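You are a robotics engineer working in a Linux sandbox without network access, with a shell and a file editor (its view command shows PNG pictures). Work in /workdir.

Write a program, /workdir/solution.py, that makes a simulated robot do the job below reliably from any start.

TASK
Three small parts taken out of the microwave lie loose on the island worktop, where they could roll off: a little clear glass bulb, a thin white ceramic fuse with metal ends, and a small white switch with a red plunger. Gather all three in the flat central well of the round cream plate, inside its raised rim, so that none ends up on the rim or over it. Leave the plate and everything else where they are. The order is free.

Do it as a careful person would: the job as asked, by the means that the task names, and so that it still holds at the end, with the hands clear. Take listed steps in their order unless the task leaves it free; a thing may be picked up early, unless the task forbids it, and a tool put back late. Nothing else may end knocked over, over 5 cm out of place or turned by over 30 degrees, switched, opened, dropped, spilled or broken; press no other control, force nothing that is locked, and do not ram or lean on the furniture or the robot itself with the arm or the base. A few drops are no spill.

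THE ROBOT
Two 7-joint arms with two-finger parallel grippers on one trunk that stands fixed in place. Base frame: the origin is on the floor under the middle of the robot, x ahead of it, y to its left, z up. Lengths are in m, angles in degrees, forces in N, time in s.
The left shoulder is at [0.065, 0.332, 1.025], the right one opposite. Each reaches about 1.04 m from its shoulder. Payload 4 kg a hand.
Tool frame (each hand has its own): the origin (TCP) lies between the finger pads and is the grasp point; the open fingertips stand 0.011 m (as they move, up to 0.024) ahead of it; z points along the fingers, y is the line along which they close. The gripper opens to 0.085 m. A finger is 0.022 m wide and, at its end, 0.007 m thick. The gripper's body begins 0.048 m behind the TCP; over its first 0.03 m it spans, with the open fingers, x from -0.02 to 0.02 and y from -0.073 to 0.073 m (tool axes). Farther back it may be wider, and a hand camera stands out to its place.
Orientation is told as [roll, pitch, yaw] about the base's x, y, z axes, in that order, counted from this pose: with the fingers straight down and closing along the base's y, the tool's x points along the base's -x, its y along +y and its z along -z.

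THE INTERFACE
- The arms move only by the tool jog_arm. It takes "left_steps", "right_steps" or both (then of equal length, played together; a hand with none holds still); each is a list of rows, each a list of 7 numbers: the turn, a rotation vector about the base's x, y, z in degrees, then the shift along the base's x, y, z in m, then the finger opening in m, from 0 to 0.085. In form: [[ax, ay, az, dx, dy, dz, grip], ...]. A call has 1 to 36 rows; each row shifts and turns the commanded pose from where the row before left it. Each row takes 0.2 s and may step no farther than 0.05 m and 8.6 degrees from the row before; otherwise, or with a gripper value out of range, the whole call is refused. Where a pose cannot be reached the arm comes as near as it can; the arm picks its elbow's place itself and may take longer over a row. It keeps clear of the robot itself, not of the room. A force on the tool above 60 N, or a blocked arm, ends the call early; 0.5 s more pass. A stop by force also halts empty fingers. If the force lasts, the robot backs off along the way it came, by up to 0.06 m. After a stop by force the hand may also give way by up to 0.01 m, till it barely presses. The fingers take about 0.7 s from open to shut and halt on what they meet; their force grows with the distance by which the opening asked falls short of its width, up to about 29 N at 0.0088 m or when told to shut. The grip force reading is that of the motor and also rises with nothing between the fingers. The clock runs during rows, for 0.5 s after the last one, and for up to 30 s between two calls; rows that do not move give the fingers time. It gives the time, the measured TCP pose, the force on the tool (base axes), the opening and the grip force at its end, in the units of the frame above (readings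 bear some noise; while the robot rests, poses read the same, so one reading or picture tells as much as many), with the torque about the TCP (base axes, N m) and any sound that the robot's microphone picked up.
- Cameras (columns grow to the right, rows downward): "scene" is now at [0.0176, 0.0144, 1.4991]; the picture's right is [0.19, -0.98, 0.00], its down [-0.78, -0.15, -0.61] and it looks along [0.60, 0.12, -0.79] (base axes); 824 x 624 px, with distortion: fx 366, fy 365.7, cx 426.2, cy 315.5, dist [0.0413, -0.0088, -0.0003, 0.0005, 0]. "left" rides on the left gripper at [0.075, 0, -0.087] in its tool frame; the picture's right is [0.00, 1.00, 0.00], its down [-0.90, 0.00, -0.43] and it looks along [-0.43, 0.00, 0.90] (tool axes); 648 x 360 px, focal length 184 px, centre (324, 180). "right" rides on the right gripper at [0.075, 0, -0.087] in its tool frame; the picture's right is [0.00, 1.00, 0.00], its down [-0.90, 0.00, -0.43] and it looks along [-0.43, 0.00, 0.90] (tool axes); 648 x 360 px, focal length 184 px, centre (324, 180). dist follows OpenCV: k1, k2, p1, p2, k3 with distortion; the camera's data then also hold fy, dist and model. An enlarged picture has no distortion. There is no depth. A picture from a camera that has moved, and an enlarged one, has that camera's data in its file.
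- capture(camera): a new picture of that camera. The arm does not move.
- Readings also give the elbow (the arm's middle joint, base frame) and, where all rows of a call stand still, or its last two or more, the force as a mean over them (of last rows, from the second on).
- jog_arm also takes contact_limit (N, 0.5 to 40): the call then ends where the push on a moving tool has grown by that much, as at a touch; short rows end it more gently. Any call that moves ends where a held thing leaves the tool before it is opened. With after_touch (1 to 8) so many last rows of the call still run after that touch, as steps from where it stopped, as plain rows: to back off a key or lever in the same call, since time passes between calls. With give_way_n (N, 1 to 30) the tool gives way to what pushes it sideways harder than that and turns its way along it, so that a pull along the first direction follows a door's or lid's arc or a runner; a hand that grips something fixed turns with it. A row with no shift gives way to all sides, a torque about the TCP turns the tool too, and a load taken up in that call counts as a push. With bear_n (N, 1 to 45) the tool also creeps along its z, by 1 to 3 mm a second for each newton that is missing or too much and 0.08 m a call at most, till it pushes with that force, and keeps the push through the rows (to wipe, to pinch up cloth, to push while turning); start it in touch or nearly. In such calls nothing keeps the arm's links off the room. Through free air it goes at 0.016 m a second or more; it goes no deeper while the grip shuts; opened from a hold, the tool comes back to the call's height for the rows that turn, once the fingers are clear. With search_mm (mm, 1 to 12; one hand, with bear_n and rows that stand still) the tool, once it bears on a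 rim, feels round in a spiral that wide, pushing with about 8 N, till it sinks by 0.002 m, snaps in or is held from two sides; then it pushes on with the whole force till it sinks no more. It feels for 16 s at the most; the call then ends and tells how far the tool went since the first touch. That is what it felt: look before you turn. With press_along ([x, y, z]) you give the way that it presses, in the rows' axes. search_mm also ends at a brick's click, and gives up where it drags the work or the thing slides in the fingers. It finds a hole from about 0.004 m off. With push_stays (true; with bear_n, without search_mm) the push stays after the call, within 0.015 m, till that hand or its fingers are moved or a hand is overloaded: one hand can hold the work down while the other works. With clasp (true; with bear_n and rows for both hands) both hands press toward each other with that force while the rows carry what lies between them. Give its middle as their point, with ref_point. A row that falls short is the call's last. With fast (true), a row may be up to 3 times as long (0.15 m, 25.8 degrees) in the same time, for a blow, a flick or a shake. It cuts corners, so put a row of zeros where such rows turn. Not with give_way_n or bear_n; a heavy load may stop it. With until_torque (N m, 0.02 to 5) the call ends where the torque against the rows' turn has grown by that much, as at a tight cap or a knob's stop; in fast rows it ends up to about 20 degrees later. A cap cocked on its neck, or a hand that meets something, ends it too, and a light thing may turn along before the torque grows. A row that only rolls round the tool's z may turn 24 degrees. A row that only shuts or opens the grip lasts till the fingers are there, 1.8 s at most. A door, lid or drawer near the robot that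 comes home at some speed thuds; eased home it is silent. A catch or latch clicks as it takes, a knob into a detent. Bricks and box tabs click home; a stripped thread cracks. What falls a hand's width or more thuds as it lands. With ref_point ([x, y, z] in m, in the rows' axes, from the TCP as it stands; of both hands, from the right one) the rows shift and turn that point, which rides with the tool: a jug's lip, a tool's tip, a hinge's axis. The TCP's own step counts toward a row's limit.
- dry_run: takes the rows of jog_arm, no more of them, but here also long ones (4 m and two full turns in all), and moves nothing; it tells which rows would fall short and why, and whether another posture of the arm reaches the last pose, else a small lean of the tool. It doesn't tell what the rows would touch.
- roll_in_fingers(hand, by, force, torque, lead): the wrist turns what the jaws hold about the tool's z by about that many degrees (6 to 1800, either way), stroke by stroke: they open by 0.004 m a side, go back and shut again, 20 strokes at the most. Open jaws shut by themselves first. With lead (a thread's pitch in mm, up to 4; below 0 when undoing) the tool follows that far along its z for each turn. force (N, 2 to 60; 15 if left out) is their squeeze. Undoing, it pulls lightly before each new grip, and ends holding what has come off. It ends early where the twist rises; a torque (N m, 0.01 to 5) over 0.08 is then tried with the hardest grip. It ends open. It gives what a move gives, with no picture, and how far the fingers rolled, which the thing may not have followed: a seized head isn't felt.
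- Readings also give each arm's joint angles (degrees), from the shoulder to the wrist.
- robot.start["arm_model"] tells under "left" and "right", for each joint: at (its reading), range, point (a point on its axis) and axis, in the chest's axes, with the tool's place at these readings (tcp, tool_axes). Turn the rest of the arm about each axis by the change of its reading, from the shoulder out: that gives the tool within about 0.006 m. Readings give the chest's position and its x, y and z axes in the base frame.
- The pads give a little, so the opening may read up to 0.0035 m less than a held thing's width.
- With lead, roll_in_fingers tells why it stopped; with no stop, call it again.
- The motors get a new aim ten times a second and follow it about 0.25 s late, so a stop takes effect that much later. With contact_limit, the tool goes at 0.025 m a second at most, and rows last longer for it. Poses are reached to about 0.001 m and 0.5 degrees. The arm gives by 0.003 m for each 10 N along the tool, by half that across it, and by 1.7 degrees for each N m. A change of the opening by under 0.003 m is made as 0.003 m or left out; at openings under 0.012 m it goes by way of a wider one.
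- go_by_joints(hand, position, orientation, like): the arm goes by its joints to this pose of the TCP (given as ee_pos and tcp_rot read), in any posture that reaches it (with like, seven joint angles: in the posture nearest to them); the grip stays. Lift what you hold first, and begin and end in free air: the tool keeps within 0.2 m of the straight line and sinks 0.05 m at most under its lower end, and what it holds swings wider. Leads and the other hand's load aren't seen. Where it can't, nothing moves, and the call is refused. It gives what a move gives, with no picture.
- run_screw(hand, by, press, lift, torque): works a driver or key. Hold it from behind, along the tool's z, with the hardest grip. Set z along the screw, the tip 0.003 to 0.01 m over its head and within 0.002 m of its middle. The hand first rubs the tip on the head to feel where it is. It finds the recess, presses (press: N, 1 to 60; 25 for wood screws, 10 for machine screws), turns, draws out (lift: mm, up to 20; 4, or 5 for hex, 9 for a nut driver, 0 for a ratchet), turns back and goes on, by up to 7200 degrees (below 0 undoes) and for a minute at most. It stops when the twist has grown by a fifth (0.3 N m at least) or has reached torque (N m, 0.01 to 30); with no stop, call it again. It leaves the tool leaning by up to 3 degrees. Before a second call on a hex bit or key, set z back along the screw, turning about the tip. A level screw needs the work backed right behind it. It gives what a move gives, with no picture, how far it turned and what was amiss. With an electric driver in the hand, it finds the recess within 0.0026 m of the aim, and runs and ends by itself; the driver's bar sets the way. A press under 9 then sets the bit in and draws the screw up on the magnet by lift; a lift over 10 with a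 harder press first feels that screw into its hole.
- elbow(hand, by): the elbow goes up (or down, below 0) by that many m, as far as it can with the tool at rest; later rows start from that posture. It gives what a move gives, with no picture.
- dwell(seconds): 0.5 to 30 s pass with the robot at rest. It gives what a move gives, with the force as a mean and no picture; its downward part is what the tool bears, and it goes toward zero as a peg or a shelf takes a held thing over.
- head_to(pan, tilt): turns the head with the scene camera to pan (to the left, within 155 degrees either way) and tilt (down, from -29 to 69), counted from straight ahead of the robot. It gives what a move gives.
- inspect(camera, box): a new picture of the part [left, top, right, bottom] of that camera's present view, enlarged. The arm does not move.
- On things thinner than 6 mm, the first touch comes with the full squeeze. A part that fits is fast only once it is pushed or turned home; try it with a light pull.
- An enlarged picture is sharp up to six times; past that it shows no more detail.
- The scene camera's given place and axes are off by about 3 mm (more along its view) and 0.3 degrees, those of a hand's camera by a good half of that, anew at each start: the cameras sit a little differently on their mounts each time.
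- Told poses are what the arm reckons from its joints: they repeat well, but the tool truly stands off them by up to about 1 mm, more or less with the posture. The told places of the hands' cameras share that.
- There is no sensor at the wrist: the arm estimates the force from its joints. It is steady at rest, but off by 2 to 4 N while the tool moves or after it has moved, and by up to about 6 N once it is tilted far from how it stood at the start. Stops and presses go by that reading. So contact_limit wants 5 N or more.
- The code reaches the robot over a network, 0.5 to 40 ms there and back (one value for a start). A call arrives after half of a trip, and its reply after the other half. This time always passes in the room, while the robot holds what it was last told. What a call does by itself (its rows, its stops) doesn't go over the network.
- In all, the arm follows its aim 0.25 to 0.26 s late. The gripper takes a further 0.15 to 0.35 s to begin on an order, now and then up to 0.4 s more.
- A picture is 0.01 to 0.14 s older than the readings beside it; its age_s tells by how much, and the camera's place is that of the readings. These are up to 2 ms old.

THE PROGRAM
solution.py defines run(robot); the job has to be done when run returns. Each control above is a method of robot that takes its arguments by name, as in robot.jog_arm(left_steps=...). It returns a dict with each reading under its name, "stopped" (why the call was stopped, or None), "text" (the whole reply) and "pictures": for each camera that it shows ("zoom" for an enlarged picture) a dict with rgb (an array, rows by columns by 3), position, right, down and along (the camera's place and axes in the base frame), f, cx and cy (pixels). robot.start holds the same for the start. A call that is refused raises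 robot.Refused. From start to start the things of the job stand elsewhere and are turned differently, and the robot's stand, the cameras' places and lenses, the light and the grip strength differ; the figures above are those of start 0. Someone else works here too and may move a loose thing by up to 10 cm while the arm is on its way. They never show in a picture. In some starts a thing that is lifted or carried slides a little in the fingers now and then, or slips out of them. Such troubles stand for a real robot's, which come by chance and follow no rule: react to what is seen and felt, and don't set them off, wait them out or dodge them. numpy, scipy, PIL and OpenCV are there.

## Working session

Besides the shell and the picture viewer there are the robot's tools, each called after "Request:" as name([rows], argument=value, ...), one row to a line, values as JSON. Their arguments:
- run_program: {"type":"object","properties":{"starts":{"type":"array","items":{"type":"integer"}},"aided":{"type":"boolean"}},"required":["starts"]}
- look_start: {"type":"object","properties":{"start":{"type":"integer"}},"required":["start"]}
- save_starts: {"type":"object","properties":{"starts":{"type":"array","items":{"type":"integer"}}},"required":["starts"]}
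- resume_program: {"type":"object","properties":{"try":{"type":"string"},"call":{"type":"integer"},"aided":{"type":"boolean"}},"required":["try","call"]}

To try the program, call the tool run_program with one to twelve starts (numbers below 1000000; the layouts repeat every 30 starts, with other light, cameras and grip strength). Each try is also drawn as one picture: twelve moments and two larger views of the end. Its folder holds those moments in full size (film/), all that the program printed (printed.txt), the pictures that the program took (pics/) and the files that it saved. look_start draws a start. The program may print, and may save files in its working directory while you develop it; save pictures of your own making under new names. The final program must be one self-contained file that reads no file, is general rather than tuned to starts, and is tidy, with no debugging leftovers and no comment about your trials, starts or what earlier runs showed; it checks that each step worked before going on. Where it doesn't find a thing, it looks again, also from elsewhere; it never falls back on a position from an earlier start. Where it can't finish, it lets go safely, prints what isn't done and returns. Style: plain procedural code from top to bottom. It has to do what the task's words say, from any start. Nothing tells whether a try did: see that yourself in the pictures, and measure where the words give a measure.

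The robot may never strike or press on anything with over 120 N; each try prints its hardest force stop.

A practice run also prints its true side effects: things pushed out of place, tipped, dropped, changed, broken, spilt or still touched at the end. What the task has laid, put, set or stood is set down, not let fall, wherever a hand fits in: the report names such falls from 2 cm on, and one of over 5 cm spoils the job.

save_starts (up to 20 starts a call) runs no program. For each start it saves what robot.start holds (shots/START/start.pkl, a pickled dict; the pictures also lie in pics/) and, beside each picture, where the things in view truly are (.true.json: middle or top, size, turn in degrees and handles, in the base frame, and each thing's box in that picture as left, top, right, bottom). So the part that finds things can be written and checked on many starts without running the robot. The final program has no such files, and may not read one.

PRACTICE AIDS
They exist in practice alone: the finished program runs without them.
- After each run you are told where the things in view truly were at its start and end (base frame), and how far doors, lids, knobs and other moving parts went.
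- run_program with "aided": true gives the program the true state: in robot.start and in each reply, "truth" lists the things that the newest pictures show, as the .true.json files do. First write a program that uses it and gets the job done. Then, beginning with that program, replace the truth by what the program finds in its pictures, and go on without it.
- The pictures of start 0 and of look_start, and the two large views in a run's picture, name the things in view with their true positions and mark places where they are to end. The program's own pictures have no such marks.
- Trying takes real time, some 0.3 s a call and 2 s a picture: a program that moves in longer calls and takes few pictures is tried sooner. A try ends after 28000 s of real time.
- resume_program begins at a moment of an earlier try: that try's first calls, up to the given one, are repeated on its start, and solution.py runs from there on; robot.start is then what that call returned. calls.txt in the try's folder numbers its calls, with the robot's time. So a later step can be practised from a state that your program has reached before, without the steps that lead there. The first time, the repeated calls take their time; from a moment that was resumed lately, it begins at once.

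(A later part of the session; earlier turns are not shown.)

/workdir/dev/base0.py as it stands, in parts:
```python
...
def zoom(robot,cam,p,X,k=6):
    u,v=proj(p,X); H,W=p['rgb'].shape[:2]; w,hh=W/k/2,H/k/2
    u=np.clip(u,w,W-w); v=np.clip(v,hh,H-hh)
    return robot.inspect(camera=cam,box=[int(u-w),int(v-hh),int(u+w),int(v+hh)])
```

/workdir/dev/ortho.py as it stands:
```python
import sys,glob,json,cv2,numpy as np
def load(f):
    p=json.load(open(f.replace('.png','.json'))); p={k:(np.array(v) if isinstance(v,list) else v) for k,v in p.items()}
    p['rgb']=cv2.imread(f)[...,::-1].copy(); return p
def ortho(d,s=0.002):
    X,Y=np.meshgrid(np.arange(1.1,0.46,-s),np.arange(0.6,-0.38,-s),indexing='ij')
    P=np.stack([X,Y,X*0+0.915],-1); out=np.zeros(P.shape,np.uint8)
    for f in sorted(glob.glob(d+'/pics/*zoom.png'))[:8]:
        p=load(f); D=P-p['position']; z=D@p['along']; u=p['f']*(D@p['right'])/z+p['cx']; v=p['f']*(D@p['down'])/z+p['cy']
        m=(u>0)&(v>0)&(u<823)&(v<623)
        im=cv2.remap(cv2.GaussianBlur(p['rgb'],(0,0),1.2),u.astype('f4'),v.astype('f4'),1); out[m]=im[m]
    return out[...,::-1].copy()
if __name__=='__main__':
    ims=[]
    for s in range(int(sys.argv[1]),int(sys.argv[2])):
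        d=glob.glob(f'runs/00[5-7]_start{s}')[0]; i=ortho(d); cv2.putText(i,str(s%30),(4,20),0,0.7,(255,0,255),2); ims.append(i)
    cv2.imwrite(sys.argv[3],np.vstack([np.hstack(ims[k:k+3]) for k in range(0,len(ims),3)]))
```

View /tmp/a.png

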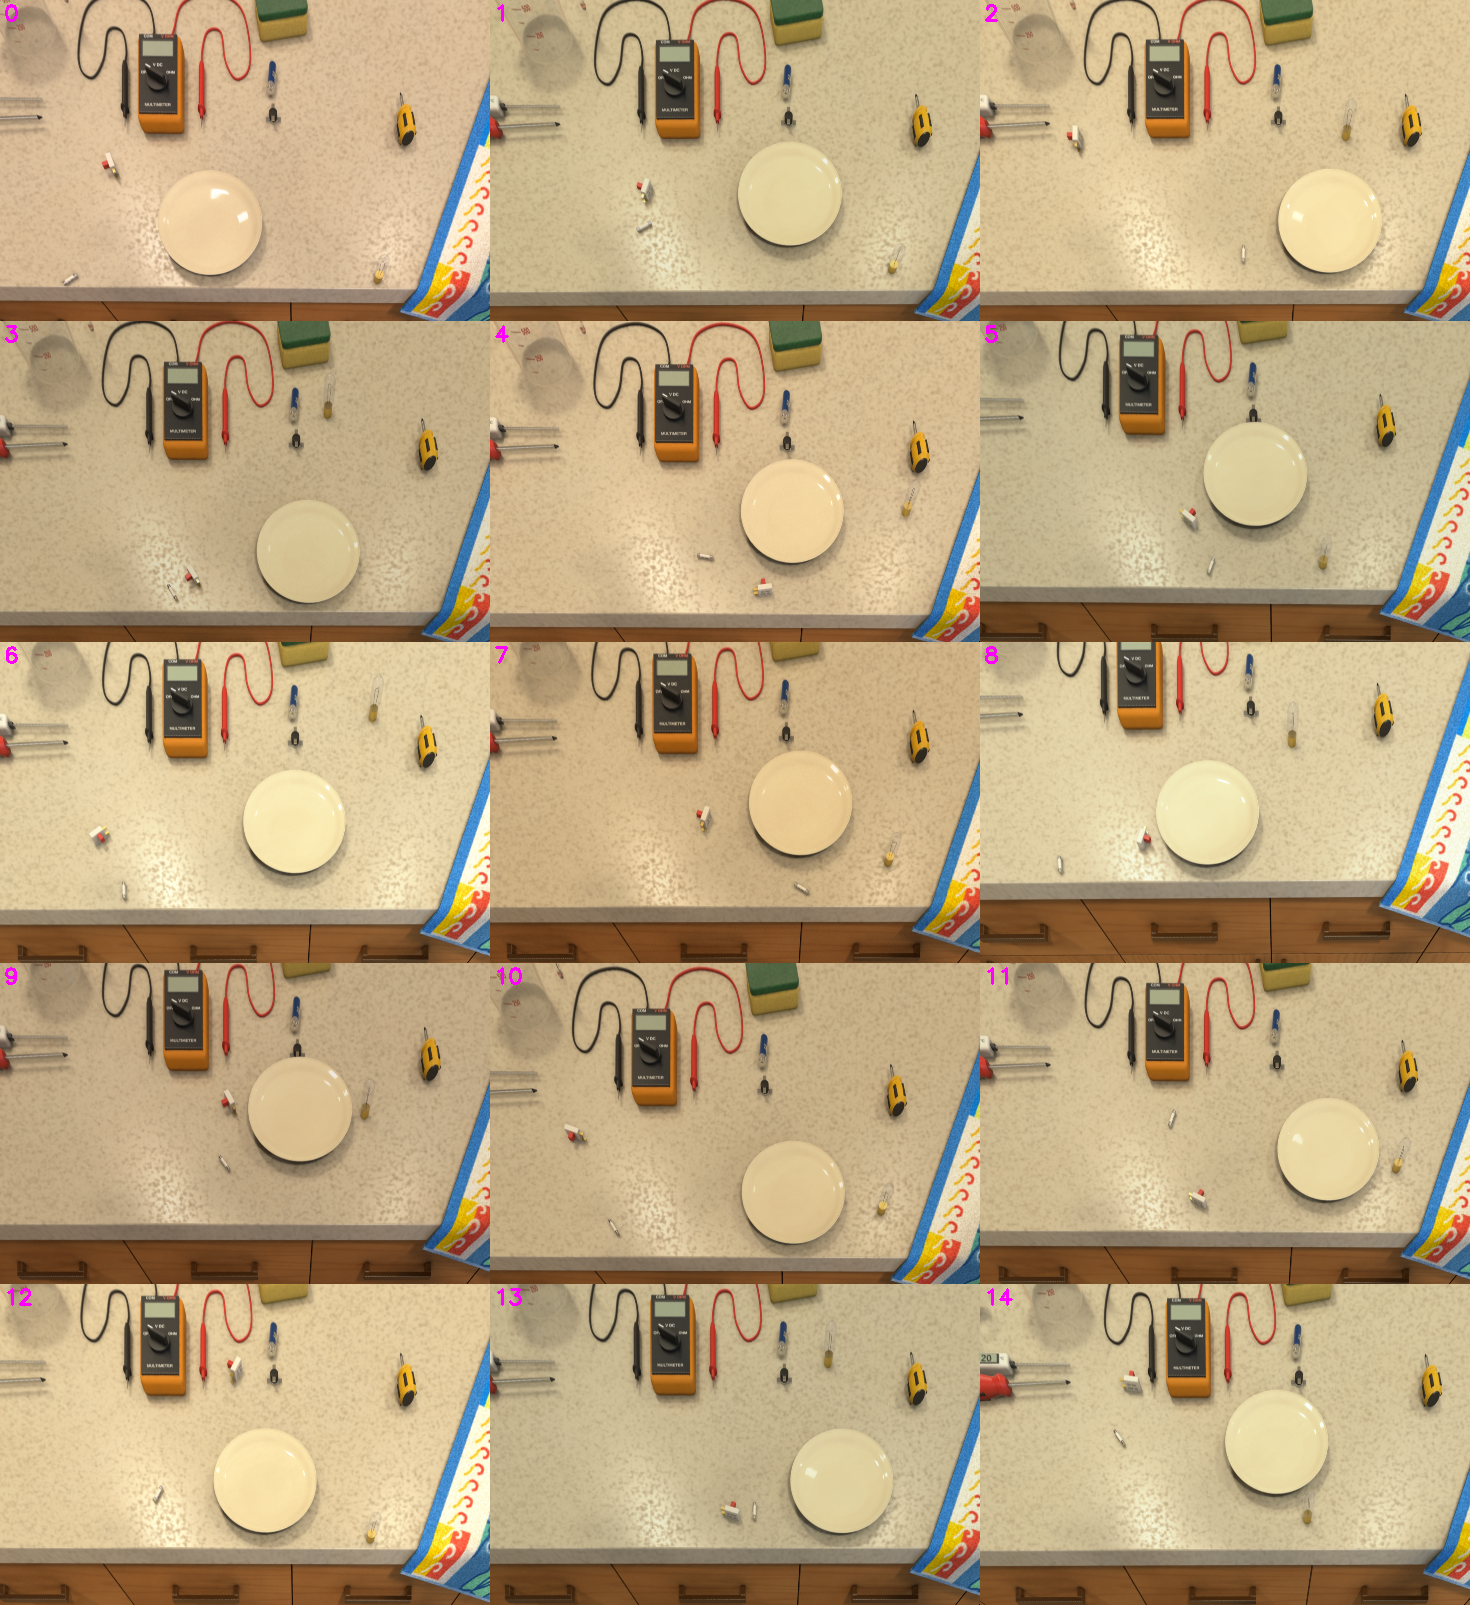

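View /tmp/b.png

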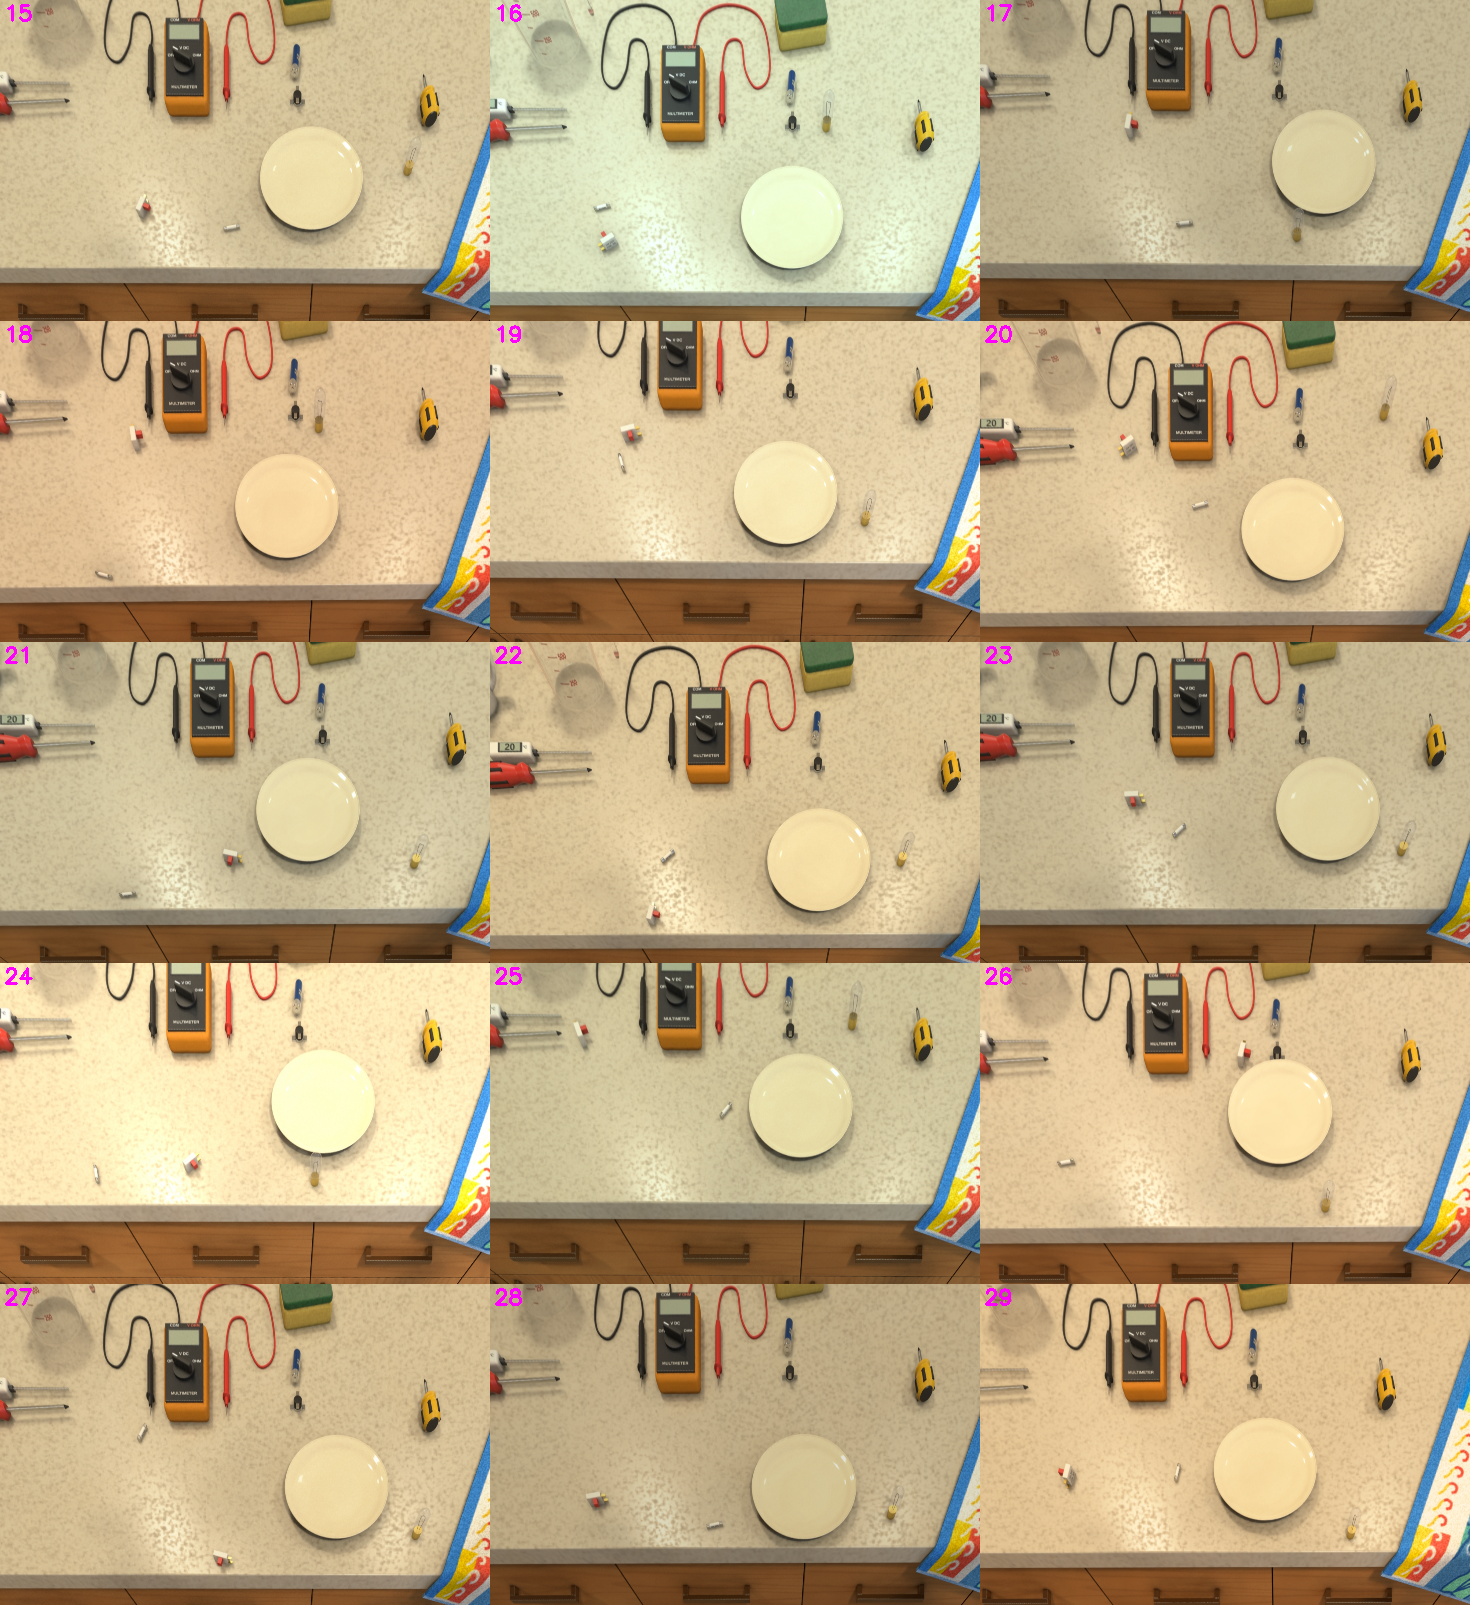

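```bash
cd /workdir; cat > dev/data.py <<'E'
import glob,json,cv2,numpy as np,os
from ortho import load
NAMES={'oven bulb':'bulb','ceramic fuse':'fuse','white door switch':'switch'}
def layouts():
    L={}
    for s in range(30):
        T={}
        lists=[json.load(open(f))['things'] for q in (s,s+30) for f in glob.glob(f'/workdir/shots/{q}/pics/*true.json')]
        lists+=json.load(open(glob.glob(f'/workdir/runs/00[5-7]_start{s+60}/truth.json')[0]))
        for l in lists:
            for t in l:
                if t['name'] in NAMES: T[NAMES[t['name']]]=(t['centre'],t['yaw'])
                if t['name']=='side plate' and 'top' in t: T['plate']=(t['top'],t['yaw'])
        L[s]=T
    return L
def pr(p,X):
    D=np.array(X)-p['position']; z=D@p['along']; return np.stack([p['f']*(D@p['right'])/z+p['cx'],p['f']*(D@p['down'])/z+p['cy']],-1)
if __name__=='__main__':
    L=layouts(); json.dump(L,open('/workdir/dev/layouts.json','w'))
    rows=[]
    for k in ('fuse','switch','bulb'):
        ims=[]
        for s in range(30):
            best=None
            for f in sorted(glob.glob(f'/workdir/runs/00[5-7]_start{s+60}/pics/*zoom.png')):
                p=load(f); u,v=pr(p,L[s][k][0]); m=min(u,v,824-u,626-v)
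                if best is None or m>best[0]: best=(m,p,u,v)
            m,p,u,v=best
            ims.append(cv2.getRectSubPix(p['rgb'],(140,140),(float(u),float(v)))[...,::-1])
        rows+=[np.hstack(ims[i:i+10]) for i in (0,10,20)]
    cv2.imwrite('/tmp/a.png',np.vstack(rows))
E
cd dev; python3 data.py
```

```text
(no output)
```

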